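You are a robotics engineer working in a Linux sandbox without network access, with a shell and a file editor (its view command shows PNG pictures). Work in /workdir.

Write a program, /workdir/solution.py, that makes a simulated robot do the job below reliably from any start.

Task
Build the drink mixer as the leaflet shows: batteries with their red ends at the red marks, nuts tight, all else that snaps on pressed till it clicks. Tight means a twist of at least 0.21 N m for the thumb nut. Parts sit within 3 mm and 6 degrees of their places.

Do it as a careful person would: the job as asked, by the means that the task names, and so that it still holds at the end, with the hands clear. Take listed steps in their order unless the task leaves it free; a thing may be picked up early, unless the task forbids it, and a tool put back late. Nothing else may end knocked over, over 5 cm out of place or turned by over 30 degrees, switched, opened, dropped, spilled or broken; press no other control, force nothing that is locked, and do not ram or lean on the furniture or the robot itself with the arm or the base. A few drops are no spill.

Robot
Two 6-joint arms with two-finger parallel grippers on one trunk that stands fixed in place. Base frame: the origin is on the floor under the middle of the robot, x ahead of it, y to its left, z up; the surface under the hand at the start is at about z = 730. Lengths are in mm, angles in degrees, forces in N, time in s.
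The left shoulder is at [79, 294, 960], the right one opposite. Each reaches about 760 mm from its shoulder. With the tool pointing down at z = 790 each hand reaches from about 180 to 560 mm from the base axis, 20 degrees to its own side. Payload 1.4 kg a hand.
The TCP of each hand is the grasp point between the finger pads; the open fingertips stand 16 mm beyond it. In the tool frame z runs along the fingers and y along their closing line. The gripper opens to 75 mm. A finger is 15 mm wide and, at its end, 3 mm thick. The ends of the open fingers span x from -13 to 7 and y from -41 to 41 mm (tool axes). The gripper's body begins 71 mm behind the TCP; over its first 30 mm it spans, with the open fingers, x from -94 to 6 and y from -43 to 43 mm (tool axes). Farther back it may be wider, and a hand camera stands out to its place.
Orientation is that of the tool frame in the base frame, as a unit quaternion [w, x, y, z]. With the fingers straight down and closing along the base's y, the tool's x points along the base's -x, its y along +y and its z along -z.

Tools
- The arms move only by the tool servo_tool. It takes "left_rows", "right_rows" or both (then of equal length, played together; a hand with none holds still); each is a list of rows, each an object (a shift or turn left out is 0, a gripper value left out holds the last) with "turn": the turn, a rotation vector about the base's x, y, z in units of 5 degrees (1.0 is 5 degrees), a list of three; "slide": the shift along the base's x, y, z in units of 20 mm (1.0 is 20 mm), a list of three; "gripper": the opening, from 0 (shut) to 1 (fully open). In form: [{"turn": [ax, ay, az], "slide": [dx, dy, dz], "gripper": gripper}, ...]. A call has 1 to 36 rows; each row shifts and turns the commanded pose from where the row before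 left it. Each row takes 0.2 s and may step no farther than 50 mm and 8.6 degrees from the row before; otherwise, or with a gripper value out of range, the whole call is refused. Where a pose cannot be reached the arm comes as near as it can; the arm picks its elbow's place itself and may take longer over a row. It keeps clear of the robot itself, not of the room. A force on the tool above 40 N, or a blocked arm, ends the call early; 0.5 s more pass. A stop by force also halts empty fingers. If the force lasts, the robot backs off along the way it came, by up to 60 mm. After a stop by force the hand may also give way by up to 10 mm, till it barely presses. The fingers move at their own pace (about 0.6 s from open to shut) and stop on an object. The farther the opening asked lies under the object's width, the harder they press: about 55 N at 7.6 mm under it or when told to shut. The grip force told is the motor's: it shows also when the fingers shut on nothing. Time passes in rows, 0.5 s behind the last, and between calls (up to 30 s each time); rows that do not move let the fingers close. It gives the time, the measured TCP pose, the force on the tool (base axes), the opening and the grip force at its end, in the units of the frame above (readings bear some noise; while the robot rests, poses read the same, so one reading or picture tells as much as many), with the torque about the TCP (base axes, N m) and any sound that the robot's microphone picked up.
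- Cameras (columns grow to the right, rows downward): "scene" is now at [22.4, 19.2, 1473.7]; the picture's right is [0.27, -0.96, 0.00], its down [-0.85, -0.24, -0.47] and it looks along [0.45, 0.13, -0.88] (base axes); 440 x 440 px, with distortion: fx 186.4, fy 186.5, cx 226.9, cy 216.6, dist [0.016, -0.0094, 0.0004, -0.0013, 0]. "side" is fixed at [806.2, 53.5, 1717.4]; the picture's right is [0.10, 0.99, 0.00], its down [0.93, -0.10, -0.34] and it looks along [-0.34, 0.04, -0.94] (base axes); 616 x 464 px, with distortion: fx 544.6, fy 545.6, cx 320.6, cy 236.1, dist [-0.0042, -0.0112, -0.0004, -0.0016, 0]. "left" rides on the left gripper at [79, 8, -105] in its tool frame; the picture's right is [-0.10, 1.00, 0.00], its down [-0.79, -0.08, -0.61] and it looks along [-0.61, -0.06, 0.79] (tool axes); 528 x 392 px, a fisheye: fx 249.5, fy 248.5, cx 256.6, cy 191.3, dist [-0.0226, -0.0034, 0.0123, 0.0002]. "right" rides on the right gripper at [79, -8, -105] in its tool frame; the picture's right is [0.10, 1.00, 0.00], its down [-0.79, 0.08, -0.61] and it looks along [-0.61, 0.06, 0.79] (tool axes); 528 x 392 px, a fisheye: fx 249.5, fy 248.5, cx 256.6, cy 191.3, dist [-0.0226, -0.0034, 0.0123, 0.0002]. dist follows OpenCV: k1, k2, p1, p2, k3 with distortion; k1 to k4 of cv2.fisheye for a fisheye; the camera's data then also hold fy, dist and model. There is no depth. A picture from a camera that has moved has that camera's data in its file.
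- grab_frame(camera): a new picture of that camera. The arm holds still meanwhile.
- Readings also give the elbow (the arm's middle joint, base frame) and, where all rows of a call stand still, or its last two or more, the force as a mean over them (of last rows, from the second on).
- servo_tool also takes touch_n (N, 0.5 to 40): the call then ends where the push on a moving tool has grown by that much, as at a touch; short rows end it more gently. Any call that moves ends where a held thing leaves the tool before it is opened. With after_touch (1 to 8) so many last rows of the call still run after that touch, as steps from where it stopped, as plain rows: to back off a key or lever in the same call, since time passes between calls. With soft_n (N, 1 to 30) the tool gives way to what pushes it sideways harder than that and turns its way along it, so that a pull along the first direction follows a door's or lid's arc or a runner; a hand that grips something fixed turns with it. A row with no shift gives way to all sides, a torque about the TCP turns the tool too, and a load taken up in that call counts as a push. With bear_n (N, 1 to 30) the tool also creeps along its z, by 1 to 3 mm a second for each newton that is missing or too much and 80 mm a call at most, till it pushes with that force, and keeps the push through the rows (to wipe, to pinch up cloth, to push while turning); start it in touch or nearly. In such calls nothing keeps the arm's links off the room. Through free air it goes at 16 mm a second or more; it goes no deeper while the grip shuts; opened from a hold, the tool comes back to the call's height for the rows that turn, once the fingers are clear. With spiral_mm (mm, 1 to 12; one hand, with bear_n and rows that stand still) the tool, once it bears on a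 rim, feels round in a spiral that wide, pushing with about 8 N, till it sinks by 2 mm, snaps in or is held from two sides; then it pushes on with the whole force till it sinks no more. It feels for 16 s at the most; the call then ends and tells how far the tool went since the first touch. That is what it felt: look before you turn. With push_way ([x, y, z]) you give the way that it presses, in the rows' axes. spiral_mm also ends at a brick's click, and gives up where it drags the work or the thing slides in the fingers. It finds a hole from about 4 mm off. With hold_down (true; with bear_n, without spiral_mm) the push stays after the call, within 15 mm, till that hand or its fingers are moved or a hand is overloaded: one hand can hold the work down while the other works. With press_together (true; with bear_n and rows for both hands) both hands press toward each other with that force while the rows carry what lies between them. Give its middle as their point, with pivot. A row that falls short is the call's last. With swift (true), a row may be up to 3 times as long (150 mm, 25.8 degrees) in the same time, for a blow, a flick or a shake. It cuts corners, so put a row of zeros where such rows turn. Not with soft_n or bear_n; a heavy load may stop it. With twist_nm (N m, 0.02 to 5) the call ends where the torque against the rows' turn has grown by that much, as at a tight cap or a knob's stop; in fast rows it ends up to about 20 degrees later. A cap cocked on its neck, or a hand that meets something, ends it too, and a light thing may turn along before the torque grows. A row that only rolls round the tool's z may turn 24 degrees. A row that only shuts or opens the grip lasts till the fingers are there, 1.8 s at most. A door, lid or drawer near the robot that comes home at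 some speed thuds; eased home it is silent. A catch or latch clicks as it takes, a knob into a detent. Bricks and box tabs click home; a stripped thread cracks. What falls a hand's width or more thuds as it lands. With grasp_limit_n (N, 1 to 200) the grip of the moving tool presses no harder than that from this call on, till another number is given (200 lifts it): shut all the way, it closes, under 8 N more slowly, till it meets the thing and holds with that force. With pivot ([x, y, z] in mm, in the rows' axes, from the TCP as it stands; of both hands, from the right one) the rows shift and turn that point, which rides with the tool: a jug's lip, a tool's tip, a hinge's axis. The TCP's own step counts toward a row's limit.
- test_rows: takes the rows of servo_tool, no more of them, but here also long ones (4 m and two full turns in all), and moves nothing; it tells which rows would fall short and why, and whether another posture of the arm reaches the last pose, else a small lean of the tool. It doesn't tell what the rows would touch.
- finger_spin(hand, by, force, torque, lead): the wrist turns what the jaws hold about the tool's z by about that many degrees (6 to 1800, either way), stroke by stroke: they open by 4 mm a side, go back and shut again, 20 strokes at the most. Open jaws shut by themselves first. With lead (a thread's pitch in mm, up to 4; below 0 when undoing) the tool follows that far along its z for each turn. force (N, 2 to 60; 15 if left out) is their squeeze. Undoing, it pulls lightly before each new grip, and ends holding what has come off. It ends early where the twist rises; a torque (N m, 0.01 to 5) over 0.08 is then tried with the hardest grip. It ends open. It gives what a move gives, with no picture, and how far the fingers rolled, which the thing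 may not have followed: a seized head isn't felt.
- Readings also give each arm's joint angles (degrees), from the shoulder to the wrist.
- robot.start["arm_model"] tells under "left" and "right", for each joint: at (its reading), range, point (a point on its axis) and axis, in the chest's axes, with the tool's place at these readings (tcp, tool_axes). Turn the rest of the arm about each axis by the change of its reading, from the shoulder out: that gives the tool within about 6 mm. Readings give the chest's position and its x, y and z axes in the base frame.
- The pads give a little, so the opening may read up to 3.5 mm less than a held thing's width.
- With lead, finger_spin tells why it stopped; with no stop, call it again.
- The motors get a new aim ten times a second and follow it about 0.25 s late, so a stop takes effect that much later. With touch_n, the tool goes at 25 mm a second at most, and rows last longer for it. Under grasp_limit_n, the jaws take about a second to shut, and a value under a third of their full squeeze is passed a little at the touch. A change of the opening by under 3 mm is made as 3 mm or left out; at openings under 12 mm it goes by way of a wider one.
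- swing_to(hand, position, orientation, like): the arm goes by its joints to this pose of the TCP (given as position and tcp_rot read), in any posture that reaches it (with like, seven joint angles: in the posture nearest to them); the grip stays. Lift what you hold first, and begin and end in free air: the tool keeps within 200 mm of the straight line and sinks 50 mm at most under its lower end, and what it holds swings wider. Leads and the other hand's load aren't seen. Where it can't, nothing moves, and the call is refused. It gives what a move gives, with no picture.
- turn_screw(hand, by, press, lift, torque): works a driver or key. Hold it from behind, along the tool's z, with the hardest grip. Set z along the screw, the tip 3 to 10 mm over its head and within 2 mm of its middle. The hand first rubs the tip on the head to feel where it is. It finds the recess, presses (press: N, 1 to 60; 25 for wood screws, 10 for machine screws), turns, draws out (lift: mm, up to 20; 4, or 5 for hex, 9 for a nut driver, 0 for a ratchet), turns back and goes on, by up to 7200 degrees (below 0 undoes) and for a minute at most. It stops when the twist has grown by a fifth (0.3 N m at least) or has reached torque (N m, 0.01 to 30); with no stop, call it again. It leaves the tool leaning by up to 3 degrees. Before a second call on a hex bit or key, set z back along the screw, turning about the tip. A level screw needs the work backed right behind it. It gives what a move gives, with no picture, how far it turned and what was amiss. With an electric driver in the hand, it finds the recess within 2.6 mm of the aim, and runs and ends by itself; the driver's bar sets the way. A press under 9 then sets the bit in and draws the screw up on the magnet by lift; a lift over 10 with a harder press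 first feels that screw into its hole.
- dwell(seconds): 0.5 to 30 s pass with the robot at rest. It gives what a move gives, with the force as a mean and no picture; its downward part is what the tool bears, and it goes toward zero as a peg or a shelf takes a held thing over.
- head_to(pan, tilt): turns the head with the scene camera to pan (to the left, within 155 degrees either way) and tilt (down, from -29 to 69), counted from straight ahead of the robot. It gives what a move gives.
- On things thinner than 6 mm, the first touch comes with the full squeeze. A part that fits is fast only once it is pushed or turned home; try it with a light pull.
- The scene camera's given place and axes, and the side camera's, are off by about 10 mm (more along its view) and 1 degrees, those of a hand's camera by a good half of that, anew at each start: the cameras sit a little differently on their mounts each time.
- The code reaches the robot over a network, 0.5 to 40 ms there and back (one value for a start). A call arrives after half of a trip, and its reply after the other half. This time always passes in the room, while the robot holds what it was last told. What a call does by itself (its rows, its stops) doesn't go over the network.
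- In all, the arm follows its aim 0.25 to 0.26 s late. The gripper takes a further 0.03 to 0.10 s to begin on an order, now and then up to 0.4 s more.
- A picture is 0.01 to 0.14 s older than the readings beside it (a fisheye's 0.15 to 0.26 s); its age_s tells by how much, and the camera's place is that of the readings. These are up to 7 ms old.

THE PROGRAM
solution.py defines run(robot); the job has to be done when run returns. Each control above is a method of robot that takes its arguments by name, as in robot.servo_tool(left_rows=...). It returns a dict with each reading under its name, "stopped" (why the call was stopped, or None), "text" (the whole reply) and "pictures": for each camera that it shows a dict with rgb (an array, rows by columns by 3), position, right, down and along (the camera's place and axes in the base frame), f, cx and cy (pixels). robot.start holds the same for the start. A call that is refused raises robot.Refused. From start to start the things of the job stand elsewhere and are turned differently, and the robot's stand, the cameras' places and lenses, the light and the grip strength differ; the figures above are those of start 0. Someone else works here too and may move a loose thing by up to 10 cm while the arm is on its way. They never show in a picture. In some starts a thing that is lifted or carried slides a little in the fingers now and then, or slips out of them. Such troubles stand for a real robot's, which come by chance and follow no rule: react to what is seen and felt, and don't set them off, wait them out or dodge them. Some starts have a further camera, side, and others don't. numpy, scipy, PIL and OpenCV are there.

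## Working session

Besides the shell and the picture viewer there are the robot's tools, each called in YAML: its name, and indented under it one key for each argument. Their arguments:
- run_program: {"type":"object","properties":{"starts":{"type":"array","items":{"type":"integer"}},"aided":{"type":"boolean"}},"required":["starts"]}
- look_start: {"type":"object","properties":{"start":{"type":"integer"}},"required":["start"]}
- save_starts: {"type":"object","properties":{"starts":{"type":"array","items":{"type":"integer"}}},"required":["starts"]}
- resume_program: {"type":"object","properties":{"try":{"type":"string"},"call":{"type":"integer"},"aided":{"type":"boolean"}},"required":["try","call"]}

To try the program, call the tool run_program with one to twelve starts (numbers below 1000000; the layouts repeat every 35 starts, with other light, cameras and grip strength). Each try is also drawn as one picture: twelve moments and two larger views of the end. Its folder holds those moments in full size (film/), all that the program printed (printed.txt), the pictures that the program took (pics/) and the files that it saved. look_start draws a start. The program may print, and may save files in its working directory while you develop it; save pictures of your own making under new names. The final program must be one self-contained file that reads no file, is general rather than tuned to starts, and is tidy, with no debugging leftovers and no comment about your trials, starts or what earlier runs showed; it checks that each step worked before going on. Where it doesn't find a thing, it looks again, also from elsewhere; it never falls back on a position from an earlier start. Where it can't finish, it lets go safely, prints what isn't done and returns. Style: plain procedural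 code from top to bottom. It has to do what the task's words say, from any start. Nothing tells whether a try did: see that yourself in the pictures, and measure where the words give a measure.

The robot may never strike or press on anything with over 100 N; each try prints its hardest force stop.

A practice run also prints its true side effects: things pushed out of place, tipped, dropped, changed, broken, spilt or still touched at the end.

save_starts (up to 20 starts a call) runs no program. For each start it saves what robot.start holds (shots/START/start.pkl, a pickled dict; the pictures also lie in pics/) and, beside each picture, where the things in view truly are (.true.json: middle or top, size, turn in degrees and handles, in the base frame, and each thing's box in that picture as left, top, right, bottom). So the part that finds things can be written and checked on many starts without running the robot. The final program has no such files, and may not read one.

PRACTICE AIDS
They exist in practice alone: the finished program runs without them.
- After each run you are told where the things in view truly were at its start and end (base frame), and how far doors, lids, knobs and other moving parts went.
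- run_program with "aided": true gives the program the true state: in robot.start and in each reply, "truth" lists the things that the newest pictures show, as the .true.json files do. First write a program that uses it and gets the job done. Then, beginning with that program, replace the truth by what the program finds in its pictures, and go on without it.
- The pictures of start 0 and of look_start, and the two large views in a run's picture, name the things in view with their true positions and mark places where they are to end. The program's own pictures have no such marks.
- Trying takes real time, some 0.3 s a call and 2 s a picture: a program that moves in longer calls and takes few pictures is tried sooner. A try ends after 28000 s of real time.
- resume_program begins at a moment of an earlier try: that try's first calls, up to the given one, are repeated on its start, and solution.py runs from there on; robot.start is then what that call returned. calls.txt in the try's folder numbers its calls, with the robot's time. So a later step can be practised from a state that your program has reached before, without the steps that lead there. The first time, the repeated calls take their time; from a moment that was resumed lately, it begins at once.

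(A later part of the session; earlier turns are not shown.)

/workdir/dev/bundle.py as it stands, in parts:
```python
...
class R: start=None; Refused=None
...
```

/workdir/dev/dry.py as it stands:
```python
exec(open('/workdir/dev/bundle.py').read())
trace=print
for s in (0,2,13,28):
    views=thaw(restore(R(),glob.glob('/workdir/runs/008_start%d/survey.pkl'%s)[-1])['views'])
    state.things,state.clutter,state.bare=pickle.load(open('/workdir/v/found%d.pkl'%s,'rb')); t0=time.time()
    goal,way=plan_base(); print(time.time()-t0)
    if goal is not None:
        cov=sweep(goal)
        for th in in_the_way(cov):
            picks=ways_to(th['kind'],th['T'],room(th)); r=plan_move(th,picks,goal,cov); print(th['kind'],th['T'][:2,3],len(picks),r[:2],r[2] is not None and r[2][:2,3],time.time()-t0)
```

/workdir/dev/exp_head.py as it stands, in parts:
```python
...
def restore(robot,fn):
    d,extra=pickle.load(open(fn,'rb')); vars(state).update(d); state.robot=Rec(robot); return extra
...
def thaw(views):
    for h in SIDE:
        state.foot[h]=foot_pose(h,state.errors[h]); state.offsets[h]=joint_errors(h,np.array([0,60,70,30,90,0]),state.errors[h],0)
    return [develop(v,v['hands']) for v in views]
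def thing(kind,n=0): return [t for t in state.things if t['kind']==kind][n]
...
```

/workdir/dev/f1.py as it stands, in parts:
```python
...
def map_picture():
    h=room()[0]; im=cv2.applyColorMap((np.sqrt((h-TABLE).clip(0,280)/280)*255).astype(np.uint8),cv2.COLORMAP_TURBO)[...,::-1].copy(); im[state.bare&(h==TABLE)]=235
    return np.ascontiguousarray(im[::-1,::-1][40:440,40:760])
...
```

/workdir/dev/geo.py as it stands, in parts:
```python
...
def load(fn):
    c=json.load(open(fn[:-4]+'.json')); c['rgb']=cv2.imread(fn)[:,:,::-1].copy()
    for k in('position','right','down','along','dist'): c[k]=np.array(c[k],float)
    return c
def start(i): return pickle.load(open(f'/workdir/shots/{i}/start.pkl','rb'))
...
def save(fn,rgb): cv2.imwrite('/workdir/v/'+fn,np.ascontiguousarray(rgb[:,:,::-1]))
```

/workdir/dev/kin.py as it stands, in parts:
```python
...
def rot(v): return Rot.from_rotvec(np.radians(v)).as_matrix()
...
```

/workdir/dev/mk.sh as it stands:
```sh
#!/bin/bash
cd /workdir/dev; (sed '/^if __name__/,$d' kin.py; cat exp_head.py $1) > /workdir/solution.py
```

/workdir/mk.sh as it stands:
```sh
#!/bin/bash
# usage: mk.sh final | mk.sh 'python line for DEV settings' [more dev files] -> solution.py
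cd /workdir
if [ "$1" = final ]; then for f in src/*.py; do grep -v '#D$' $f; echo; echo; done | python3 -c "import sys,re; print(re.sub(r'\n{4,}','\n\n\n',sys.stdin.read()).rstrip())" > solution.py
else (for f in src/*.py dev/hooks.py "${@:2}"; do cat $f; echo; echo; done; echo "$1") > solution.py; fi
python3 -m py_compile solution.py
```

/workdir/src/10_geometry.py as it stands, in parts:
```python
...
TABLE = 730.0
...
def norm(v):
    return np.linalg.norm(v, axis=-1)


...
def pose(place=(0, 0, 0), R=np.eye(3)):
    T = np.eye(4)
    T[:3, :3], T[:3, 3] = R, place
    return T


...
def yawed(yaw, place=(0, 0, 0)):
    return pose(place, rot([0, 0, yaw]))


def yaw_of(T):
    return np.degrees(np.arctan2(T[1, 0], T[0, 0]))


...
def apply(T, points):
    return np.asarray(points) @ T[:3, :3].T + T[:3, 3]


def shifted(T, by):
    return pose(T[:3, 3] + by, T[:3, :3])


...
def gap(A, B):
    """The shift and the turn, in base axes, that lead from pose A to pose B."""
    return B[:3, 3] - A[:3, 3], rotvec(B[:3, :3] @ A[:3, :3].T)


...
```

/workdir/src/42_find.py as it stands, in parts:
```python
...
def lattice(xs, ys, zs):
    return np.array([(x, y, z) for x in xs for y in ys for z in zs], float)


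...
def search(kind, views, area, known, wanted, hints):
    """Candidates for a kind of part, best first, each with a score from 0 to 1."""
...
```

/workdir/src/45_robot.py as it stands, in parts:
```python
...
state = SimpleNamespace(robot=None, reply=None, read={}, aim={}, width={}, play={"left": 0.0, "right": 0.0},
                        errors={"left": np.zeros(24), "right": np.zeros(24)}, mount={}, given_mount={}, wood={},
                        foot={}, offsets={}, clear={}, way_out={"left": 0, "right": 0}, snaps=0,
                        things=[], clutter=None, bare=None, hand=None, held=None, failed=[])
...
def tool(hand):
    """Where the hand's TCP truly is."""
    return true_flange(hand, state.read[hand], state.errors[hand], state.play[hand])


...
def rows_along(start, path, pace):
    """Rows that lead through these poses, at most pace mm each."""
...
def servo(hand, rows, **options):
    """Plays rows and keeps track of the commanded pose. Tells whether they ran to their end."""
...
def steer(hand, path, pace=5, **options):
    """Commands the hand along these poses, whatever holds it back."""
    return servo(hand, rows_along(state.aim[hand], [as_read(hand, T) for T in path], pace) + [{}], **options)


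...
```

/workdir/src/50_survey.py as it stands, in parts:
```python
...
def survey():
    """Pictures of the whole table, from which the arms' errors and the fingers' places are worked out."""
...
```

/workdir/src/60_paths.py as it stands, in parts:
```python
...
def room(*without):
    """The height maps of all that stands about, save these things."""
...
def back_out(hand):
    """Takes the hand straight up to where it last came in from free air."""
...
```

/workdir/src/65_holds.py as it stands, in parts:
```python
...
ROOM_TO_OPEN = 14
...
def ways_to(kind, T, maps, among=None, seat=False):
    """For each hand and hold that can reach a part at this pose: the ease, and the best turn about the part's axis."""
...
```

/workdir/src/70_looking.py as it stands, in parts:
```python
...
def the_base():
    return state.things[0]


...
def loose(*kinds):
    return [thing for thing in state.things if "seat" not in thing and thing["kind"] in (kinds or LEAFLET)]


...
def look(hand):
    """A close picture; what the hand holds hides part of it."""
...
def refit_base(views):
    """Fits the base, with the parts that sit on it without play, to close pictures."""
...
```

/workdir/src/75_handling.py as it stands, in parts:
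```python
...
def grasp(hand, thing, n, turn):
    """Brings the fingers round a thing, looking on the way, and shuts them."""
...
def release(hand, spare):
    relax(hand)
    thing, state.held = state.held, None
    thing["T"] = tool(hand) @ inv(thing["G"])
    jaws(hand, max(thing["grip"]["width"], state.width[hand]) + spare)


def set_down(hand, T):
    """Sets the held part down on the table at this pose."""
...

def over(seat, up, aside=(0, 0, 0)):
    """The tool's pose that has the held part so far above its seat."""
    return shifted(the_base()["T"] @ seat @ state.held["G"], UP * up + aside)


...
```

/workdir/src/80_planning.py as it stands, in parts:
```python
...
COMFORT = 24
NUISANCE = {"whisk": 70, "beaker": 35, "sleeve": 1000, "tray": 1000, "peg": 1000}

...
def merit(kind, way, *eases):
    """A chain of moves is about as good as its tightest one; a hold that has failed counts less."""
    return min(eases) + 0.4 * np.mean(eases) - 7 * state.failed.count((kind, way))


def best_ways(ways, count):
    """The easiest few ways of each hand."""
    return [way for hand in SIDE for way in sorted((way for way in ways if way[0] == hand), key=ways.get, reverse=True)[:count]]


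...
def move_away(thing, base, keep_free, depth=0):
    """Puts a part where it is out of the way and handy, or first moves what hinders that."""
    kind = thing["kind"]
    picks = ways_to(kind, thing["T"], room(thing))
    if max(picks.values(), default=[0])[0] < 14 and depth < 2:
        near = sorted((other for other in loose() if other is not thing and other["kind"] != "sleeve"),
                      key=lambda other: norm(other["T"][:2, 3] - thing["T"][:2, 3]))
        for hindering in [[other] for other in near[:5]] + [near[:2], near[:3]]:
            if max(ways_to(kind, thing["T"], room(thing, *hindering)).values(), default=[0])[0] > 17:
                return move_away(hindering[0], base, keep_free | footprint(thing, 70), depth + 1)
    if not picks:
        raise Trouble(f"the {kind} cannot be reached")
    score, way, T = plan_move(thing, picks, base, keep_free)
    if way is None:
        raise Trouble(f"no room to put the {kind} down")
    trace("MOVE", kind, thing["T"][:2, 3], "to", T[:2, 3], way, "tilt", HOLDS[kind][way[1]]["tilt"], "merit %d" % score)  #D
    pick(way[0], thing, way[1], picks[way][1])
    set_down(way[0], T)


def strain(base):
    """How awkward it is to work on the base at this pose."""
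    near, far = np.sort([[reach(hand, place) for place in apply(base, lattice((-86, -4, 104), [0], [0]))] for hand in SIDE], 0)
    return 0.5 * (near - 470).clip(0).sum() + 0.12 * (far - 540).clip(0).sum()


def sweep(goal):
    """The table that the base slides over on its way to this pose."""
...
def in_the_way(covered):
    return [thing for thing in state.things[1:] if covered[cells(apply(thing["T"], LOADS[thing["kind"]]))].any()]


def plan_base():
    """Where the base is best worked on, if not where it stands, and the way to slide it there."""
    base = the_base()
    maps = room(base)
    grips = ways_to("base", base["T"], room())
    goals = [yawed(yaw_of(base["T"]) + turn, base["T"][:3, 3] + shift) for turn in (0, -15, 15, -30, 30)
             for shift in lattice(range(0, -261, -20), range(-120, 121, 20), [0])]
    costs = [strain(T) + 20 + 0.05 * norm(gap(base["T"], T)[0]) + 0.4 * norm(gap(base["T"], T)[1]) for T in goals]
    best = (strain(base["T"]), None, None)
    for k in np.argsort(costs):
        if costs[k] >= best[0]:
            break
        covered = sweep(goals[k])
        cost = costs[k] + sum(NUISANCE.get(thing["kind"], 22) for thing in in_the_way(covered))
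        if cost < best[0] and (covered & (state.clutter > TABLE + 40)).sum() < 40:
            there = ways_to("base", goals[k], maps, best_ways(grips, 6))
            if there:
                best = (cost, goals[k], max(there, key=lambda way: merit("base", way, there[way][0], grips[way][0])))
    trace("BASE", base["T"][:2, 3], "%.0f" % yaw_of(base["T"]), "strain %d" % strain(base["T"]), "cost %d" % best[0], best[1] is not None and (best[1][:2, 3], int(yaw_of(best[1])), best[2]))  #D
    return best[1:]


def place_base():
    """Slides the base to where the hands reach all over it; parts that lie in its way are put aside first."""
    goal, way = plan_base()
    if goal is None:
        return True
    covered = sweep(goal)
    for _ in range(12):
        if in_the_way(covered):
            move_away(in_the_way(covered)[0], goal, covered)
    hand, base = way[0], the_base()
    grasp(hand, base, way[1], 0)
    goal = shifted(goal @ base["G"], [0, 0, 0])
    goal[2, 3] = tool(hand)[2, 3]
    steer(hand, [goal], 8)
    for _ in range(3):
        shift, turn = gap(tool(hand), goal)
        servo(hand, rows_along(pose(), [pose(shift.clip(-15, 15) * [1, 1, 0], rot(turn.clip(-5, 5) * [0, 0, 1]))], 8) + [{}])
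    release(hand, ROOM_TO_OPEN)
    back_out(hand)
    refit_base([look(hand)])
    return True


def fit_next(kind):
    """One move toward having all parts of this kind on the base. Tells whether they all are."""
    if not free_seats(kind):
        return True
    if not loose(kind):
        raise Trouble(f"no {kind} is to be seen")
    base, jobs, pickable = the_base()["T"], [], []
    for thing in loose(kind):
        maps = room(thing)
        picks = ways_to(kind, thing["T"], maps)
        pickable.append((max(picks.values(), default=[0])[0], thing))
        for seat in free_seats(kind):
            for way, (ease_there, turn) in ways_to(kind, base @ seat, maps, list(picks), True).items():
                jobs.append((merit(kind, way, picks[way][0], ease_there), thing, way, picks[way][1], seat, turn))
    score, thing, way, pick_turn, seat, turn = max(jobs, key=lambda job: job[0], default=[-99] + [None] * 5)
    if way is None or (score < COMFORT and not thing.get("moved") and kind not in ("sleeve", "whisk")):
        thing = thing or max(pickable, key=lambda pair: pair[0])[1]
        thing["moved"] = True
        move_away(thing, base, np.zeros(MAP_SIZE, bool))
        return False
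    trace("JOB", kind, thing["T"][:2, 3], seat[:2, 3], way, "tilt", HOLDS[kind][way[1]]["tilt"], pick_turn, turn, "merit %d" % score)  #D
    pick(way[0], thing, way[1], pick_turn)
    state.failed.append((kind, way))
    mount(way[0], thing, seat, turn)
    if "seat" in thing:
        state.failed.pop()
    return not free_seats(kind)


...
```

```bash
cd /workdir && cat > dev/t.py <<'E'
exec(open('/workdir/dev/f1.py').read().split("if __name__=='__main__':\n  for s")[0])
trace=print
views=thaw(restore(R(),glob.glob('/workdir/runs/008_start0/survey.pkl')[-1])['views'])
state.things,state.clutter,state.bare=pickle.load(open('/workdir/v/found0.pkl','rb'))
b=the_base(); print(ways_to('base',b['T'],room())); save('a.png',map_picture())
for dx in (-60,-100,-140,-180):
  for dy in (0,-60,-120):
    c=sweep(shifted(b['T'],[dx,dy,0])); print(dx,dy,int(strain(shifted(b['T'],[dx,dy,0]))),(c&(state.clutter>TABLE+40)).sum(),[t['kind'] for t in in_the_way(c)])
E
python3 dev/t.py
```

```text
{}
-60 0 121 0 ['whisk', 'knob', 'ring']
-60 -60 132 0 ['whisk']
-60 -120 138 0 ['whisk']
-100 0 66 0 ['motor', 'whisk', 'battery', 'knob', 'ring']
-100 -60 71 0 ['motor', 'whisk', 'battery']
-100 -120 73 0 ['motor', 'whisk']
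-140 0 31 0 ['cap', 'motor', 'whisk', 'battery', 'knob', 'ring']
-140 -60 28 0 ['cap', 'motor', 'whisk', 'battery', 'ring']
-140 -120 26 0 ['cap', 'motor', 'whisk', 'nut']
-180 0 14 0 ['cap', 'motor', 'whisk', 'battery', 'knob', 'ring']
-180 -60 6 0 ['cap', 'motor', 'whisk', 'battery', 'nut', 'ring']
-180 -120 3 0 ['cap', 'motor', 'whisk', 'battery', 'nut', 'nut']
```

View /workdir/v/a.png

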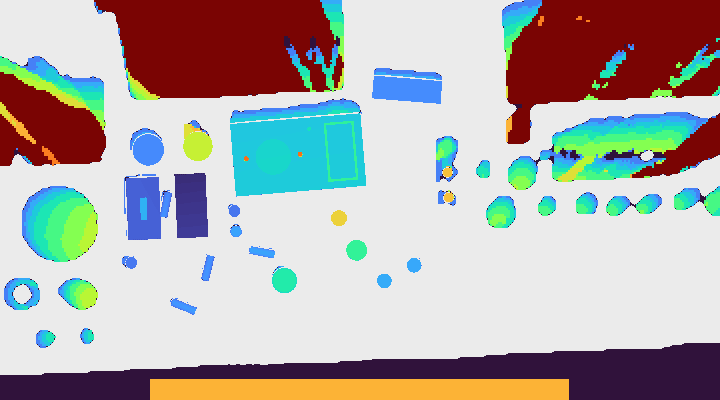

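```bash
cd /workdir && cat > dev/ed.py <<'E'
def edit(p,*pairs):
    p='/workdir/'+p; s=open(p).read()
    for a,b in pairs:
        assert s.count(a)==1,(p,a,s.count(a))
        s=s.replace(a,b)
    open(p,'w').write(s)
def redo(p,name,text):
    """replace top-level def name"""
    import re
    p='/workdir/'+p; s=open(p).read(); m=re.search(r'^def %s\(.*?(?=^\S|\Z)'%name,s,re.S|re.M); assert m,name
    s=s[:m.start()]+(text.strip('\n')+'\n\n\n' if text else '')+s[m.end():]; open(p,'w').write(s.rstrip('\n')+'\n')
E
python3 - <<'E'
exec(open('/workdir/dev/ed.py').read())
redo('src/80_planning.py','plan_base','''
def plan_base():
    """Where the base is best worked on, if not where it stands."""
    base, maps = the_base(), room(the_base(), *loose())
    grips = best_ways(ways_to("base", base["T"], room(*loose())), 6)
    goals = [yawed(yaw_of(base["T"]) + turn, base["T"][:3, 3] + shift) for turn in (0, -15, 15, -30, 30)
             for shift in lattice(range(0, -261, -20), range(-120, 121, 20), [0])]
    costs = [strain(T) + 20 + 0.05 * norm(gap(base["T"], T)[0]) + 0.4 * norm(gap(base["T"], T)[1]) for T in goals]
    least, best = strain(base["T"]), None
    for k in np.argsort(costs):
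        if costs[k] >= least or not grips:
            break
        covered = sweep(goals[k])
        cost = costs[k] + sum(NUISANCE.get(thing["kind"], 15) for thing in in_the_way(covered))
        if cost < least and (covered & (state.clutter > TABLE + 40)).sum() < 40 and ways_to("base", goals[k], maps, grips):
            least, best = cost, goals[k]
    trace("BASE", base["T"][:2, 3], "%.0f" % yaw_of(base["T"]), "strain %d" % strain(base["T"]), "cost %d" % least, best is not None and (best[:2, 3], int(yaw_of(best))))  #D
    return best
''')
redo('src/80_planning.py','place_base','''
def place_base():
    """One move toward having the base where the hands reach all over it; what lies in its way is put aside first."""
    base = the_base()
    if "goal" not in base:
        base["goal"] = plan_base()
    if base["goal"] is None or strain(base["T"]) < strain(base["goal"]) + 15:
        return True
    covered = sweep(base["goal"])
    here = ways_to("base", base["T"], room())
    there = ways_to("base", base["goal"], room(base), list(here))
    if in_the_way(covered) or not there:
        box = apply(base["goal"], [-86, 0, 0]) - [60, 0, 0]
        hindering = in_the_way(covered) or [thing for thing in loose() if thing["kind"] != "sleeve" and not thing.get("moved")]
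        if not hindering:
            return True
        move_away(min(hindering, key=lambda thing: norm(thing["T"][:2, 3] - box[:2])), base["goal"], covered)
    else:
        drag_base(*max(there, key=lambda way: merit("base", way, there[way][0], here[way][0])))
    return False
''')
edit('src/80_planning.py',('''        thing["moved"] = True
''',''),('''    set_down(way[0], T)


def strain''','''    set_down(way[0], T)
    thing["moved"] = True


def strain'''),('{"whisk": 70, "beaker": 35,','{"whisk": 40, "beaker": 25,'))
edit('src/75_handling.py',('''def over(seat, up''','''def drag_base(hand, n):
    """Takes the base by its battery box and slides it to its goal."""
    base = the_base()
    grasp(hand, base, n, 0)
    goal = base["goal"] @ base["G"]
    goal[2, 3] = tool(hand)[2, 3]
    steer(hand, [goal], 8)
    for _ in range(3):
        shift, turn = gap(tool(hand), goal)
        servo(hand, rows_along(pose(), [pose(shift.clip(-15, 15) * [1, 1, 0], rot(turn.clip(-5, 5) * [0, 0, 1]))], 8) + [{}])
    release(hand, ROOM_TO_OPEN)
    back_out(hand)
    refit_base([look(hand)])


def over(seat, up'''))
edit('dev/dry.py',('goal,way=','goal='))
E
python3 dev/dry.py; ./mk.sh "DEV.most=1; DEV.probe=('dish','beaker','whisk')"
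```

```text
BASE [610.  123.6] 95 strain 222 cost 126 (array([450. ,   3.6]), 124)
5.997339248657227
motor [419.6   6.7] 16 (np.float64(57.94454071770036), ('left', 0)) [265.   0.] 6.691496133804321
whisk [483.5  41.9] 18 (np.float64(56.30119373936943), ('left', 0)) [265.   0.] 7.736654996871948
BASE [493.7   6.5] -85 strain 47 cost 47 False
4.691911220550537
BASE [577.2  16.7] -91 strain 180 cost 108 (array([457.2,  16.7]), -91)
5.80598521232605
cover [407.7 103.1] 13 (np.float64(59.03487212269094), ('left', 2)) [300. 105.] 6.095076084136963
whisk [454.  -67.3] 18 (np.float64(55.90001692058888), ('right', 0)) [300. -70.] 7.362185716629028
battery [412.6  12.9] 10 (np.float64(46.91285700677872), ('left', 7)) [300.  35.] 8.377315998077393
BASE [542.9  12. ] -92 strain 124 cost 86 (array([462.9,  12. ]), -91)
6.518598794937134
battery [429.7  22.9] 19 (np.float64(49.06395892031939), ('right', 3)) [ 265. -105.] 7.863026142120361
battery [405.8 -98.5] 16 (np.float64(55.50396454410756), ('right', 3)) [ 300. -140.] 8.908986330032349
knob [436.2 123.8] 15 (np.float64(54.44361387788766), ('left', 1)) [335. 175.] 9.825326681137085
```

```bash
cd /workdir && sed -i 's/for turn in (0, -15, 15, -30, 30)/for turn in (0, -12, 12, -24, 24)/' src/80_planning.py && ./mk.sh "DEV.most=1; DEV.probe=('dish','beaker','whisk')"
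```

```text
(no output)
```

run_program:
  starts: [2,13]

```text
start 2: the program ran to its end; ended at 2631 s after 2090 calls; force stops 0; side effects: none; picture: runs/025_start2/film.png
truly, at the start (base frame, mm): mixer base middle [496.0, -7.0, 815.0], turned -86.0 degrees; drip dish middle [569.0, 269.0, 736.0], turned 79.0 degrees; steel beaker middle [557.0, 173.0, 775.0], turned -90.0 degrees; motor bridge middle [263.0, -169.0, 736.0], turned -170.0 degrees; post sleeve middle [425.0, -347.0, 795.0], turned -90.0 degrees; buffer ring middle [336.0, 77.0, 734.0], turned 124.0 degrees; post sleeve middle [475.0, -347.0, 795.0], turned -90.0 degrees; buffer ring middle [382.0, -53.0, 734.0], turned 85.0 degrees; whisk middle [394.0, -194.0, 786.0], turned -14.0 degrees; mixer battery middle [247.0, 225.0, 737.0], turned -126.0 degrees; mixer battery middle [214.0, 32.0, 737.0], turned 16.0 degrees; mixer battery middle [271.0, -33.0, 737.0], turned 19.0 degrees; mixer battery middle [297.0, 139.0, 737.0], turned -133.0 degrees; thumb nut middle [309.0, -357.0, 737.0], turned -34.0 degrees; thumb nut middle [558.0, -204.0, 737.0], turned -5.0 degrees; battery cover middle [424.0, 290.0, 740.0], turned -93.0 degrees
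truly, at the end (base frame, mm): mixer base middle [448.0, -31.0, 815.0], turned -96.0 degrees; drip dish middle [443.0, -79.0, 760.0], turned 44.0 degrees; steel beaker middle [442.0, -78.0, 804.0], turned 159.0 degrees; motor bridge middle [444.0, -80.0, 874.0], turned 84.0 degrees; post sleeve middle [438.0, -135.0, 811.0], turned -2.0 degrees; buffer ring middle [450.0, -27.0, 884.0], turned 105.0 degrees; post sleeve middle [449.0, -27.0, 811.0], turned 22.0 degrees; buffer ring middle [438.0, -134.0, 884.0], turned -24.0 degrees; whisk middle [444.0, -80.0, 836.0], turned 57.0 degrees; mixer battery middle [443.0, 56.0, 761.0], turned -96.0 degrees; mixer battery middle [499.0, 50.0, 761.0], turned -96.0 degrees; mixer battery middle [416.0, 59.0, 762.0], turned -95.0 degrees; mixer battery middle [471.0, 53.0, 761.0], turned -96.0 degrees; thumb nut middle [438.0, -134.0, 896.0], turned 72.0 degrees; thumb nut middle [449.0, -27.0, 896.0], turned 11.0 degrees; battery cover middle [457.0, 55.0, 778.0], turned -96.0 degrees
Trouble: the hand is held back
The mixer is built.

start 13: the program ran to its end; ended at 701 s after 526 calls; force stops 0; side effects: none; picture: runs/025_start13/film.png
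truly, at the start (base frame, mm): mixer base middle [583.0, 20.0, 815.0], turned -91.0 degrees; drip dish middle [603.0, 319.0, 736.0], turned 31.0 degrees; steel beaker middle [701.0, 233.0, 775.0], turned 171.0 degrees; motor bridge middle [492.0, -152.0, 736.0], turned 1.0 degrees; post sleeve middle [525.0, -297.0, 795.0], turned -90.0 degrees; buffer ring middle [718.0, 27.0, 734.0], turned -131.0 degrees; post sleeve middle [575.0, -297.0, 795.0], turned -90.0 degrees; buffer ring middle [358.0, -12.0, 734.0], turned -12.0 degrees; whisk middle [460.0, -64.0, 786.0], turned -171.0 degrees; mixer battery middle [419.0, 15.0, 737.0], turned -20.0 degrees; mixer battery middle [779.0, 267.0, 737.0], turned 129.0 degrees; mixer battery middle [374.0, 202.0, 737.0], turned 147.0 degrees; mixer battery middle [499.0, 356.0, 737.0], turned -167.0 degrees; thumb nut middle [333.0, -156.0, 737.0], turned -104.0 degrees; thumb nut middle [527.0, -218.0, 737.0], turned 66.0 degrees; battery cover middle [413.0, 106.0, 740.0], turned 86.0 degrees
truly, at the end (base frame, mm): mixer base middle [469.0, 22.0, 815.0], turned -89.0 degrees; drip dish middle [603.0, 319.0, 736.0], turned 31.0 degrees; steel beaker middle [701.0, 233.0, 775.0], turned 171.0 degrees; motor bridge middle [492.0, -152.0, 736.0], turned 1.0 degrees; post sleeve middle [525.0, -297.0, 795.0], turned -90.0 degrees; buffer ring middle [718.0, 27.0, 734.0], turned -131.0 degrees; post sleeve middle [575.0, -297.0, 795.0], turned -90.0 degrees; buffer ring middle [369.0, 21.0, 734.0], turned -64.0 degrees; whisk middle [268.0, -140.0, 786.0], turned 38.0 degrees; mixer battery middle [454.0, 107.0, 761.0], turned -89.0 degrees; mixer battery middle [779.0, 267.0, 737.0], turned 129.0 degrees; mixer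 battery middle [510.0, 108.0, 762.0], turned -89.0 degrees; mixer battery middle [426.0, 107.0, 761.0], turned -88.0 degrees; thumb nut middle [333.0, -156.0, 737.0], turned -104.0 degrees; thumb nut middle [527.0, -218.0, 737.0], turned 66.0 degrees; battery cover middle [300.0, 120.0, 740.0], turned 3.0 degrees
Trouble: the hand is held back
Trouble: the battery cannot be reached
stopped for a look
```

```bash
cd /workdir; grep -vE "  (fit|base|in hand|stroke) |CK" runs/025_start2/trace.txt | cut -c1-150 | sed 's/  */ /g' | head -230
```

```text
54 found base 0.50@494,6,729 0.14@481,178,731
54 found tray 0.52@426,179,728 0.32@747,-487,729
54 found cover 0.61@415,301,729
54 found bridge 0.66@266,-162,729 0.09@230,-216,729
54 found beaker 0.35@552,187,729 0.15@589,474,729
54 found sleeve 0.63@432,-336,738 0.62@482,-335,739 0.04@182,438,737
54 found cap 0.54@350,-263,730 0.21@397,-437,731
54 found motor 0.54@438,-248,730 0.15@388,-514,730
54 found dish 0.48@562,284,729 0.29@253,398,731
54 found whisk 0.61@398,-184,730 0.08@238,592,730
54 found battery 0.66@292,147,737 0.61@271,-26,736 0.60@239,231,736 0.60@212,37,736 0.15@286,-1,734
54 found nut 0.66@562,-190,730 0.61@316,-349,730 0.14@527,-330,729
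54 found knob 0.56@327,-61,729 0.12@384,-453,730
54 found ring 0.73@381,-43,729 0.72@332,85,730 0.39@186,582,730
54 BASE [494.6 6. ] -85 strain 48 cost 46 (array([434.6, -14. ]), -96)
54 MOVE ring [381.9 -43.6] to [300. 35.] ('right', 0) tilt 0 merit 51
74 shut ring [ 0.4 0.3 -0.7] [-0.1 0.1 0.3] w 20.7
119 shut base [-0.1 0.6 1.1] [-0. 0.2 -0. ] w 58.2
129 JOB battery [292.1 147.1] [-86. 14.] ('left', 5) tilt 22 0 0 merit 44
143 shut battery [-0.4 -0.1 -0.5] [0.1 0.1 0.4] w 12.7
163 touch (0, 0) -8.5 [-0.5 -0.5 9.5] [-0.4 0.2 -0. ] F[-1.3 0.4 -0.5]
170 down 4.6 [-0.4 0.3 4.6] [0.4 0. 0. ] F[-0.1 1.6 4.4]
171 ! heard: snap
171 press 9 [-1.3 -0.5 -1.1] [ 0.4 0.4 -0.1] F[0. 0.3 7.5]
176 SITS battery [1.1 0. 0.3] [-0. -0.2 -1.6] m 0.51 0.50 c 0.59
176 JOB battery [271.1 -26.1] [-86. 42.] ('left', 12) tilt 0 0 0 merit 37
183 ! left hand out of reach, approached as far as the arm can: row 1 (row 1: the arm would meet the robot's body; short by 4.0 mm and 0.0 degrees)
184 ! left hand out of reach, approached as far as the arm can: row 1 (row 1: the arm would meet the robot's body; short by 12.0 mm and 0.0 degrees
185 ! left hand out of reach, approached as far as the arm can: row 1 (row 1: the arm would meet the robot's body; short by 8.0 mm and 0.0 degrees)
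185 TROUBLE the hand is held back @ fit_next pick grasp settle
231 ! right hand out of reach, approached as far as the arm can: row 7 (row 7: joint 4 at its end (1 is at the shoulder); short by 8.0 mm and 3.0 d
232 ! right hand out of reach, approached as far as the arm can: row 2 (row 2: joint 4 at its end (1 is at the shoulder); short by 6.0 mm and 3.0 d
233 ! right hand out of reach, approached as far as the arm can: row 2 (row 2: joint 4 at its end (1 is at the shoulder); short by 10.0 mm and 5.0 
238 found base 0.47@448,-19,729 0.12@777,0,728
238 found tray 0.48@426,179,728 0.28@747,-488,729
238 found cover 0.54@415,301,730
238 found bridge 0.46@265,-162,729 0.10@393,435,729
238 found beaker 0.34@552,187,728 0.16@579,474,730
238 found sleeve 0.54@482,-335,739 0.51@431,-336,738 0.06@179,441,737
238 found cap 0.48@349,-263,731 0.20@396,-437,728
238 found motor 0.47@438,-249,729 0.17@398,-514,730
238 found dish 0.41@562,284,728 0.29@253,397,731
238 found whisk 0.50@397,-184,730 0.11@242,599,730
238 found battery 0.58@270,-25,734 0.54@212,38,736 0.53@239,231,737 0.15@286,0,734
238 found nut 0.61@561,-190,730 0.47@315,-349,730 0.16@527,-331,729
238 found knob 0.45@327,-61,728 0.13@416,-445,729
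238 found ring 0.55@332,85,729 0.52@298,34,729 0.39@187,582,730
238 JOB battery [239.2 231.1] [-86. -14.] ('left', 5) tilt 22 -10 0 merit 40
259 shut battery [-0.3 -5.9 0.7] [ 1.2 -0.1 -0.5] w 12.7
283 touch (0, 0) -1.5 [ 0.7 0.6 16.5] [ 0.3 -0.2 0.1] F[-0.1 -0.2 5.6]
298 touch (2.5, 0) -8.5 [ 2.5 -0.2 9.5] [-0.2 0.1 -0. ] F[-0.4 1.3 0.8]
302 down 4.8 [3. 0.4 4.8] [ 0.1 -0.2 -0.1] F[-0.4 0.1 1.7]
303 press 9 [ 1.9 -1.6 0.5] [ 0.1 0.2 -0.1] F[0. 0. 4.6]
304 ! heard: snap
304 press 13 [ 1.8 -2.5 -3.2] [ 0.2 0.3 -0.1] F[2.2 0.1 9.1]
309 SITS battery [ 1.1 -0.1 0.3] [-0. -0.1 -0.5] m 0.43 0.43 c 0.59
309 JOB battery [270.7 -25.8] [-86. -42.] ('left', 2) tilt 10 0 10 merit 32
334 shut battery [-0. -0.3 0.3] [-0.2 -0.2 0.1] w 12.9
357 touch (0, 0) -8.7 [0.3 0.1 9.3] [-0.1 -0.2 -0.1] F[-0.7 1.9 0.5]
362 down 5.3 [0.2 1.2 5.3] [0.2 0.3 0.1] F[ 0.6 -1.7 3.1]
363 press 9 [ 1.8 -0.2 2.7] [-0.3 -0.3 0.1] F[ 0.3 -1.1 7.4]
364 press 13 [ 3.4 -1. -0. ] [-0.7 -0.9 0.2] F[-0.1 0. 11.9]
365 press 17 [ 4.5 -1.3 -1.3] [-0.9 -1.2 0.5] F[ 1.2 -0.4 16.4]
366 press 21 [ 4.8 -2. -2.3] [-1.2 -1.5 0.6] F[ 1.5 0. 21.1]
367 press 25 [ 4.4 -3.3 -4. ] [-1.6 -1.6 0.7] F[ 0.7 -0.4 23. ]
368 ! heard: snap
368 press 29 [ 4. -4.3 -6.4] [-2.2 -1.8 0.9] F[ 2.6 -1.6 26.9]
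373 SITS battery [0.8 1.2 0.1] [ 0. -0.1 1.8] m 0.32 0.32 c 0.77
373 MOVE battery [212.2 38.2] to [230. 70.] ('left', 0) tilt 32 merit 39
399 shut battery [-0.1 0.5 -0.1] [0. 0.1 0. ] w 13.0
417 JOB battery [229.6 70.1] [-86. 42.] ('left', 5) tilt 22 0 10 merit 38
431 shut battery [ 0. 0.5 -1. ] [-0.1 -0.1 -0.2] w 12.7
456 touch (0, 0) -8.2 [-0.7 -0.4 9.8] [-0.1 0. 0. ] F[0. 1.2 0. ]
458 down 8.2 [-0.9 0.3 8.2] [0.1 0.2 0.1] F[0.1 0.8 2.2]
459 press 9 [-2.1 -1.6 4.8] [-0.6 0.7 -0. ] F[0.6 0.8 6.2]
460 ! heard: snap
460 press 13 [-3.1 -2.5 -0.6] [-1. 1.1 0. ] F[ 0.5 -1.4 7.8]
465 SITS battery [1.6 0.4 0.2] [-0. -0.1 -1. ] m 0.46 0.46 c 0.54
465 JOB knob [327.8 -61.2] [-26. -50.] ('left', 1) tilt 10 255 315 merit 52
489 shut knob [ 0.6 -0.3 1.7] [-0.1 0.1 -0.2] w 19.8
518 touch (0, 0) -6.8 [0.8 0.9 1.2] [ 0. -0.1 -0.1] F[-0.3 -0.2 -0.4]
523 down -3.6 [ 0.8 1.5 -3.6] [ 0.2 -0.1 0.3] F[ 1.4 -0.6 2.8]
524 press 9 [ 1. -0.6 -5.7] [-0.3 -0.3 0.3] F[-0.4 0.8 7.6]
525 press 13 [ 1.3 -1.2 -6.8] [-0.3 -0.7 0.3] F[ 0.1 -1.1 12.3]
526 ! heard: snap
526 press 17 [ 1.2 -2.3 -8.6] [-0.4 -0.8 0.1] F[ 0.1 1.4 16.4]
531 SITS knob [-0.2 0.1 -0.1] [ 0.1 -0.1 -0. ] m 0.35 0.35 c 0.97
531 JOB cover [415.1 301.9] [-86. 0.] ('left', 2) tilt 0 180 0 merit 59
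551 shut cover [-0.2 -0.1 -0.7] [ 0. -0.2 -0.1] w 11.1
571 touch (6, 0) 0.1 [-0.4 5.8 5.1] [-0.1 -0.1 0.1] F[-2.7 1. 2.7]
583 touch (0, 0) -2.4 [0.2 0.6 2.6] [ 0.1 0.1 -0.2] F[ 1.2 -1.3 2.5]
601 touch (2.5, 0) 1.0 [0.3 3.7 6.1] [ 0.4 -0.2 0.1] F[ 4.1 -0.8 1.5]
617 touch (-2.5, 0) -2.5 [ 0.5 -1.4 2.5] [-0.1 0.1 -0. ] F[-1.3 2.3 2.1]
633 touch (1.2, 2.2) 1.7 [-2.6 1.5 6.8] [0.3 0. 0.1] F[ 0.9 -0.9 1. ]
649 touch (-1.2, -2.2) 0.7 [ 2.7 -0.8 5.7] [ 0.4 -0.2 -0.1] F[-7.2 3.6 3.2]
665 touch (1.2, -2.2) 0.8 [2.5 2. 5.8] [ 0.1 -0.1 -0. ] F[ 1.8 -0.1 2.1]
678 touch (-1.2, 2.2) 1.7 [-1.8 0.5 6.7] [ 0.3 -0.1 -0.1] F[ 6.3 -3.6 2.7]
695 touch (0, 0) -2.7 [0.1 0. 2.3] [ 0.1 0. -0. ] F[-1.9 1.2 0.7]
709 touch (4.5, 0) 0.2 [-0. 4.5 5.2] [-0.1 -0. 0.1] F[0.2 0.3 2.2]
719 touch (-4.5, 0) 1.4 [ 0. -3.4 6.4] [ 0.5 -0.3 -0. ] F[1.7 0.4 3. ]
738 touch (6, 0) 0.3 [-0.1 7.4 5.3] [ 0.2 -0.3 0. ] F[1.4 0.1 2.7]
753 touch (0, 0) -2.7 [0.1 0.4 2.3] [0. 0.1 0.1] F[ 1.6 -0.2 2.2]
769 touch (2.5, 0) 0.7 [0.2 3. 5.7] [ 0.1 -0.1 0.1] F[-1.3 0. 1.8]
783 touch (-2.5, 0) -2.6 [ 0.8 -1. 2.4] [ 0.6 -0.2 -0.1] F[ 2. -1.1 1.9]
800 touch (1.2, 2.2) 0.8 [-2. 1.5 5.8] [ 0.4 -0.2 -0.1] F[-1.3 1.9 1.5]
814 touch (-1.2, -2.2) -3.0 [ 1.9 -0.6 2. ] [0.1 0.1 0. ] F[ 1.6 -0.5 3.3]
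814 down 2.0 [ 1.9 -0.6 2. ] [0.1 0.1 0. ] F[ 1.6 -0.5 3.3]
815 press 9 [ 1.3 -0.7 0.5] [0.1 0.2 0.1] F[ 1.2 -1.2 10. ]
816 press 13 [ 1. -0.7 -0.8] [-0.2 0.4 0. ] F[-0.9 0.8 12.5]
817 ! heard: snap
817 press 17 [ 0.3 -0.5 -2.8] [-0.4 0.7 -0. ] F[-2.8 1.3 15.9]
822 SITS cover [-0.3 0.1 0.4] [ 0.3 -0.6 0.2] m 0.54 0.54 c 0.97
822 JOB dish [562.3 284.7] [50. 0.] ('left', 8) tilt 48 345 45 merit 39
843 shut dish [ 0.1 -0. -0.9] [ 0. -0. 0.] w 2.0
868 touch (6, 0) 0.8 [5.9 6.1 4.9] [ 0.7 -0.5 -0. ] F[-0.9 1. 1.7]
884 touch (0, 0) -2.1 [0.8 1.2 1.9] [ 0.1 -0.1 0. ] F[-0.8 -0.7 0.9]
884 down 1.9 [0.8 1.2 1.9] [ 0.1 -0.1 0. ] F[-0.8 -0.7 0.9]
885 press 9 [ 1. -2.3 -1.4] [-1.1 -0.1 -0.1] F[ 0.7 -1. 6.2]
886 ! stopped in row 6 (left hand): the arm was blocked; the commanded pose is now the measured one
889 SITS dish [0.7 0.7 1. ] [ 0.4 -0.4 0. ] m 0.40 0.29 c 0.12
889 JOB beaker [552.6 187.4] [50. 0.] ('left', 2) tilt 20 30 15 merit 53
920 shut beaker [-0.4 0. -0.7] [-0.1 -0.2 -0.2] w 57.6
947 touch (0, 0) -6.6 [-1.1 -0.1 3.4] [ 0.1 -0. 0.1] F[ 2. -1.6 -0.4]
952 down 2.3 [0.7 0.5 2.3] [ 0.1 -0.3 0. ] F[1. 0.6 1.9]
953 press 9 [-0.7 -0.4 0.4] [ 0.2 -0.2 0.1] F[-1.8 0.8 7.3]
954 press 13 [-1. -0.9 -1.2] [ 0.2 -0.2 0.1] F[ 1.3 -0.4 12.2]
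955 press 17 [-2.6 -3.1 -2.4] [ 0. -0.1 0.1] F[ 0.2 -0.3 14.8]
956 press 21 [-3.5 -4.8 -4.3] [-0. -0.2 0.1] F[ 1.1 -1.8 20. ]
957 press 25 [-5.1 -6.8 -6.6] [-0. -0.2 -0.1] F[ 0.2 -0.5 20.2]
958 press 29 [-5.4 -8.7 -9.5] [-0.2 -0.3 -0.1] F[ 0.6 -1.2 23.4]
963 SITS beaker [-0.6 -2. 0.1] [-0.1 -0.6 0. ] m 0.46 0.42 c 0.63
963 JOB sleeve [ 432. -336.5] [104. 0.] ('right', 12) tilt 20 315 135 merit 44
982 shut sleeve [ 0.2 -0.1 0.1] [ 0.2 -0.1 -0. ] w 16.6
1002 touch (0, 0) 2.0 [ -1. 0.1 148. ] [0.3 0.2 0.1] F[-1.7 -1.3 2.3]
1013 touch (2.5, 0) 2.0 [ -2.4 2.5 148.1] [ 0.7 0.1 -0.2] F[ 1.2 -0.4 6.8]
1024 touch (-2.5, 0) -6.7 [ 2.2 -1.4 139.3] [ 0.2 -0.1 0.1] F[1.1 0.6 0.8]
1028 down 46.4 [ 1.8 -0.2 46.5] [0.5 0.2 0.1] F[ 0.7 -0.5 1. ]
1029 pushed [ 3.1 -1.2 35.8] [ 0.2 -0.1 0.4] F[2.6 1.3 0.8]
1056 touch (0, 0) 2.5 [ -0.8 0.1 148.6] [0.3 0.2 0. ] F[ 0.3 -0.1 5.2]
1065 touch (2.5, 0) 2.5 [ -2. 2.4 148.5] [0.2 0.1 0. ] F[2.4 0.9 5.2]
1081 touch (-2.5, 0) -7.1 [ 2.4 -1.8 138.9] [-0.2 -0.2 -0.4] F[1.2 1.1 0.3]
1094 down 2.6 [1.9 0.2 2.6] [0.2 0. 0.2] F[ 0.9 -0.6 4.5]
1098 SITS sleeve [0.1 0.5 0.2] [ 0.1 -0. -0. ] m 0.68 0.68 c -0.24
1098 JOB sleeve [ 482.2 -335.4] [-4. 0.] ('right', 13) tilt 28 300 150 merit 37
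1119 shut sleeve [-0.2 -0.8 0.2] [-0. 0.2 -0. ] w 16.6
1140 touch (0, 0) 2.9 [ -1.4 0.5 148.9] [0.2 0.3 0.1] F[-2.4 -1.4 1.5]
1153 touch (2.5, 0) 3.3 [ -4.4 2.7 149.3] [0.6 0.5 0. ] F[0.6 0.6 3. ]
1163 touch (-2.5, 0) -8.2 [ 2.4 -1.5 137.8] [-0.2 0. -0.1] F[ 0.5 0.4 -1. ]
1176 down 3.0 [2. 0.5 3. ] [ 0.2 -0. -0.2] F[-1.2 -1.4 2.7]
1180 SITS sleeve [0. 0.6 0.3] [-0. 0.1 0. ] m 0.47 0.46 c -0.31
1180 MOVE bridge [ 265.5 -162.4] to [ 265. -140.] ('right', 0) tilt 20 merit 48
1199 shut bridge [-0.5 1. -1.4] [-0.2 0.1 -0. ] w 43.2
1218 JOB bridge [ 263.1 -139.1] [50. 0.] ('right', 3) tilt 10 180 180 merit 52
1238 shut bridge [-0.5 -1.2 -0.7] [ 0.1 -0. -0.4] w 43.2
1260 touch (0, 0) -10.6 [ 1.4 -0.8 21.1] [-0.5 -0.4 -0.1] F[3.6 0.7 0.2]
1271 down 1.1 [ 0.9 -0.6 1.2] [0.2 0.2 0.1] F[-1. -0.5 5.5]
1275 SITS bridge [-0.8 -0.3 0.5] [-0.1 -0.1 0. ] m 0.68 0.68 c 0.53
1275 JOB ring [298.6 34. ] [104. 0.] ('right', 1) tilt 10 30 165 merit 43
1298 shut ring [-0.5 0.6 -0.7] [-0.2 0. -0. ] w 20.7
1316 touch (0, 0) -7.2 [ 1. 0.1 12.8] [ 0.1 -0.3 -0.1] F[-0.4 -0.5 1.1]
1325 down -0.7 [ 0.7 0.1 -0.7] [0.1 0.1 0.1] F[-1.5 0.2 4.2]
1329 SITS ring [ 0.2 -0.1 0.1] [0. 0.1 0. ] m 0.59 0.59 c 0.83
1329 JOB ring [332.5 85.4] [-4. 0.] ('right', 2) tilt 20 30 105 merit 42
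1348 shut ring [ 0.2 -0. -0.8] [0.2 0.3 0.1] w 20.7
1372 touch (0, 0) -6.5 [ 0.4 0.6 13.5] [ 0.3 -0.1 -0.1] F[ 1.1 -0.2 1.2]
1380 down -0.2 [-0.3 0.9 -0.1] [0.4 0.3 0.2] F[-0.1 0.9 3.1]
1384 SITS ring [ 0.3 -0.5 0.1] [0.1 0.1 0. ] m 0.67 0.67 c 0.94
1384 JOB nut [ 315.7 -349.1] [104. 0.] ('right', 0) tilt 0 0 225 merit 55
1398 shut nut [-0.3 0.3 0. ] [ 0. -0. -0.3] w 26.0
1423 touch (6, 0) 0.1 [-4.8 -4.2 4.1] [0.4 0.3 0. ] F[-1.6 0.2 1.2]
1437 touch (0, 0) -0.1 [-0.3 0.5 3.9] [ 0.6 0.4 -0. ] F[-0.2 -0.8 3.7]
1448 touch (2.5, 0) -0.1 [-2.6 -1.4 3.9] [ 0.6 0.3 -0. ] F[0.8 0.3 3.6]
1461 touch (-2.5, 0) -1.0 [1.6 2.5 3. ] [ 0.4 0.2 -0.2] F[-3.2 -1.3 3.4]
1474 touch (1.2, 2.2) -0.4 [ 0.4 -1.9 3.6] [0.5 0.1 0.2] F[-1. -1.5 1.9]
1487 touch (-1.2, -2.2) -0.5 [-0.8 3.2 3.5] [ 0.4 0.4 -0.1] F[0.6 0.5 5. ]
1499 touch (1.2, -2.2) -0.6 [-2.1 0.5 3.4] [ 0.2 -0.1 -0.1] F[-0.4 -0.1 5.1]
1515 touch (-1.2, 2.2) -4.4 [ 2.4 -0.8 -0.4] [ 0.3 0.1 -0.2] F[ 0.1 -1.1 2.5]
1515 down -0.4 [ 2.4 -0.8 -0.4] [ 0.3 0.1 -0.2] F[ 0.1 -1.1 2.5]
1519 SITS nut [ 0.1 -0.6 0. ] [ 0.4 -0.3 -0. ] m 0.52 0.52 c 0.95
1519 TIGHTEN right 0 195 15
1625 ! stopped in row 4 (right hand): the torque grew by the amount asked; the commanded pose is now the measured one
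1639 tight [ 0. 18. 22. 29. 35. 38. 45. 51.]
1640 JOB nut [ 561.6 -190.2] [-4. 0.] ('right', 2) tilt 20 30 165 merit 51
1661 shut nut [ 0.6 -0.1 0.2] [0.1 0. 0.2] w 25.9
1680 touch (6, 0) -0.1 [-5.3 1.2 3.9] [ 0.1 -0. 0.1] F[-2.8 -1. 1.2]
1695 touch (0, 0) -3.7 [ 1.3 -0.6 0.3] [-0.1 -0.2 -0.1] F[0.4 0.5 3.4]
1695 down 0.3 [ 1.3 -0.6 0.3] [-0.1 -0.2 -0.1] F[0.4 0.5 3.4]
1699 SITS nut [ 0.1 -0.5 0.2] [ 0.1 -0.1 0. ] m 0.54 0.54 c 0.84
1699 TIGHTEN right 20 195 60
1869 ! stopped in row 25 (right hand): the torque grew by the amount asked; the commanded pose is now the measured one
1883 not tight [ 0. 19. 19. 30. 31. 34. 39. 32.]
1894 ! stopped in row 4 (right hand): the torque grew by the amount asked; the commanded pose is now the measured one
1902 tight [ 0. 22. 34. 40. 50.]
1903 JOB whisk [ 397.8 -184.5] [50. 0.] ('right', 3) tilt 28 345 150 merit 48
1922 shut whisk [-0.6 0.6 0.6] [-0.1 -0.6 0.1] w 28.5
1940 touch (0, 0) -7.3 [ 0.2 -0.1 92.7] [ 0.1 -0. -0. ] F[ 2. 0.4 -0.1]
1964 touch (0, 0) -8.4 [0.2 0.3 1.1] [-0. -0.1 0.1] F[-0.4 -0.3 -0.3]
1967 down 0.6 [-1.1 1.2 0.6] [0.3 0.4 0.1] F[2.9 1.5 5.2]
1968 press 9 [ 0.8 0.1 -0.7] [ 0.1 0.1 -0.1] F[ 0.6 -1. 6.9]
1969 press 13 [ 1.6 -0.4 -1.2] [ 0.1 -0.1 -0.1] F[-0.9 0.1 10.8]
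1970 press 17 [ 3. -1.2 -2. ] [-0.1 -0.3 -0.1] F[ 0.2 0.5 15.9]
1971 press 21 [ 3.5 -1.8 -2.7] [-0.1 -0.1 -0.1] F[-1.1 -0.8 17.4]
1972 press 25 [ 5.8 -4.1 -5.5] [-0.5 -0.5 -0.1] F[-0.7 1.1 22.5]
1973 press 29 [ 6.9 -5.9 -9.8] [-0.9 -0.7 -0.1] F[ 0.7 0.5 24.6]
1978 SITS whisk [-0.5 0.3 0.2] [-0. 0.3 -0. ] m 0.56 0.56 c 0.19
1978 JOB motor [ 438. -249.3] [50. 0.] ('right', 3) tilt 28 330 60 merit 49
1997 shut motor [-0.6 -0.1 -0.6] [-0. -0.4 0. ] w 38.9
2016 touch (0, 0) -8.0 [ 0.9 -0.5 4. ] [-0. -0.1 -0.2] F[-0.4 0.5 -0.9]
2023 down 3.0 [0.5 0.1 3. ] [ 0.4 0.2 -0. ] F[0.1 0.1 4.6]
2024 press 9 [ 0.1 -1. 1.8] [0.2 0.4 0.1] F[ 1.6 0.8 10. ]
2025 press 13 [ 0.6 -1.4 1.2] [0.3 0.4 0.2] F[ 1.1 1.3 13.4]
2026 ! heard: snap
2026 press 17 [ 0.7 -2.3 -0.4] [0.1 0.5 0.2] F[ 2.2 1.6 17.2]
2031 SITS motor [-0.3 0.1 0.7] [ 0.8 -0.2 0. ] m 0.60 0.60 c 0.85
2031 JOB cap [ 349.2 -264. ] [50. 0.] ('right', 3) tilt 28 315 75 merit 48
2046 shut cap [ 0. 0.6 -0.3] [0.1 0. 0.1] w 47.7
2070 touch (0, 0) -9.4 [ 0.7 -0. 18.6] [ 0.1 0. -0. ] F[ 0.7 0.7 -0.5]
2078 down 2.0 [-0.5 0.6 2. ] [0.6 0.5 0. ] F[2.3 2. 4.2]
2079 press 9 [-0. -0.5 0.7] [0.5 0.7 0. ] F[0.4 1.5 8.5]
2080 press 13 [ 0.1 -1. -0.2] [0.3 1.1 0.1] F[ 1.3 0.8 11.1]
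2081 ! heard: snap
2081 press 17 [ 0.6 -2. -1.7] [0.2 1.3 0.1] F[ 0.7 1. 15.1]
2086 SITS cap [-0.4 -0.4 0.5] [0. 0.1 0. ] m 0.47 0.47 c 0.73
2090 END 1759s cpu 182s
```

View /workdir/runs/025_start2/film.png

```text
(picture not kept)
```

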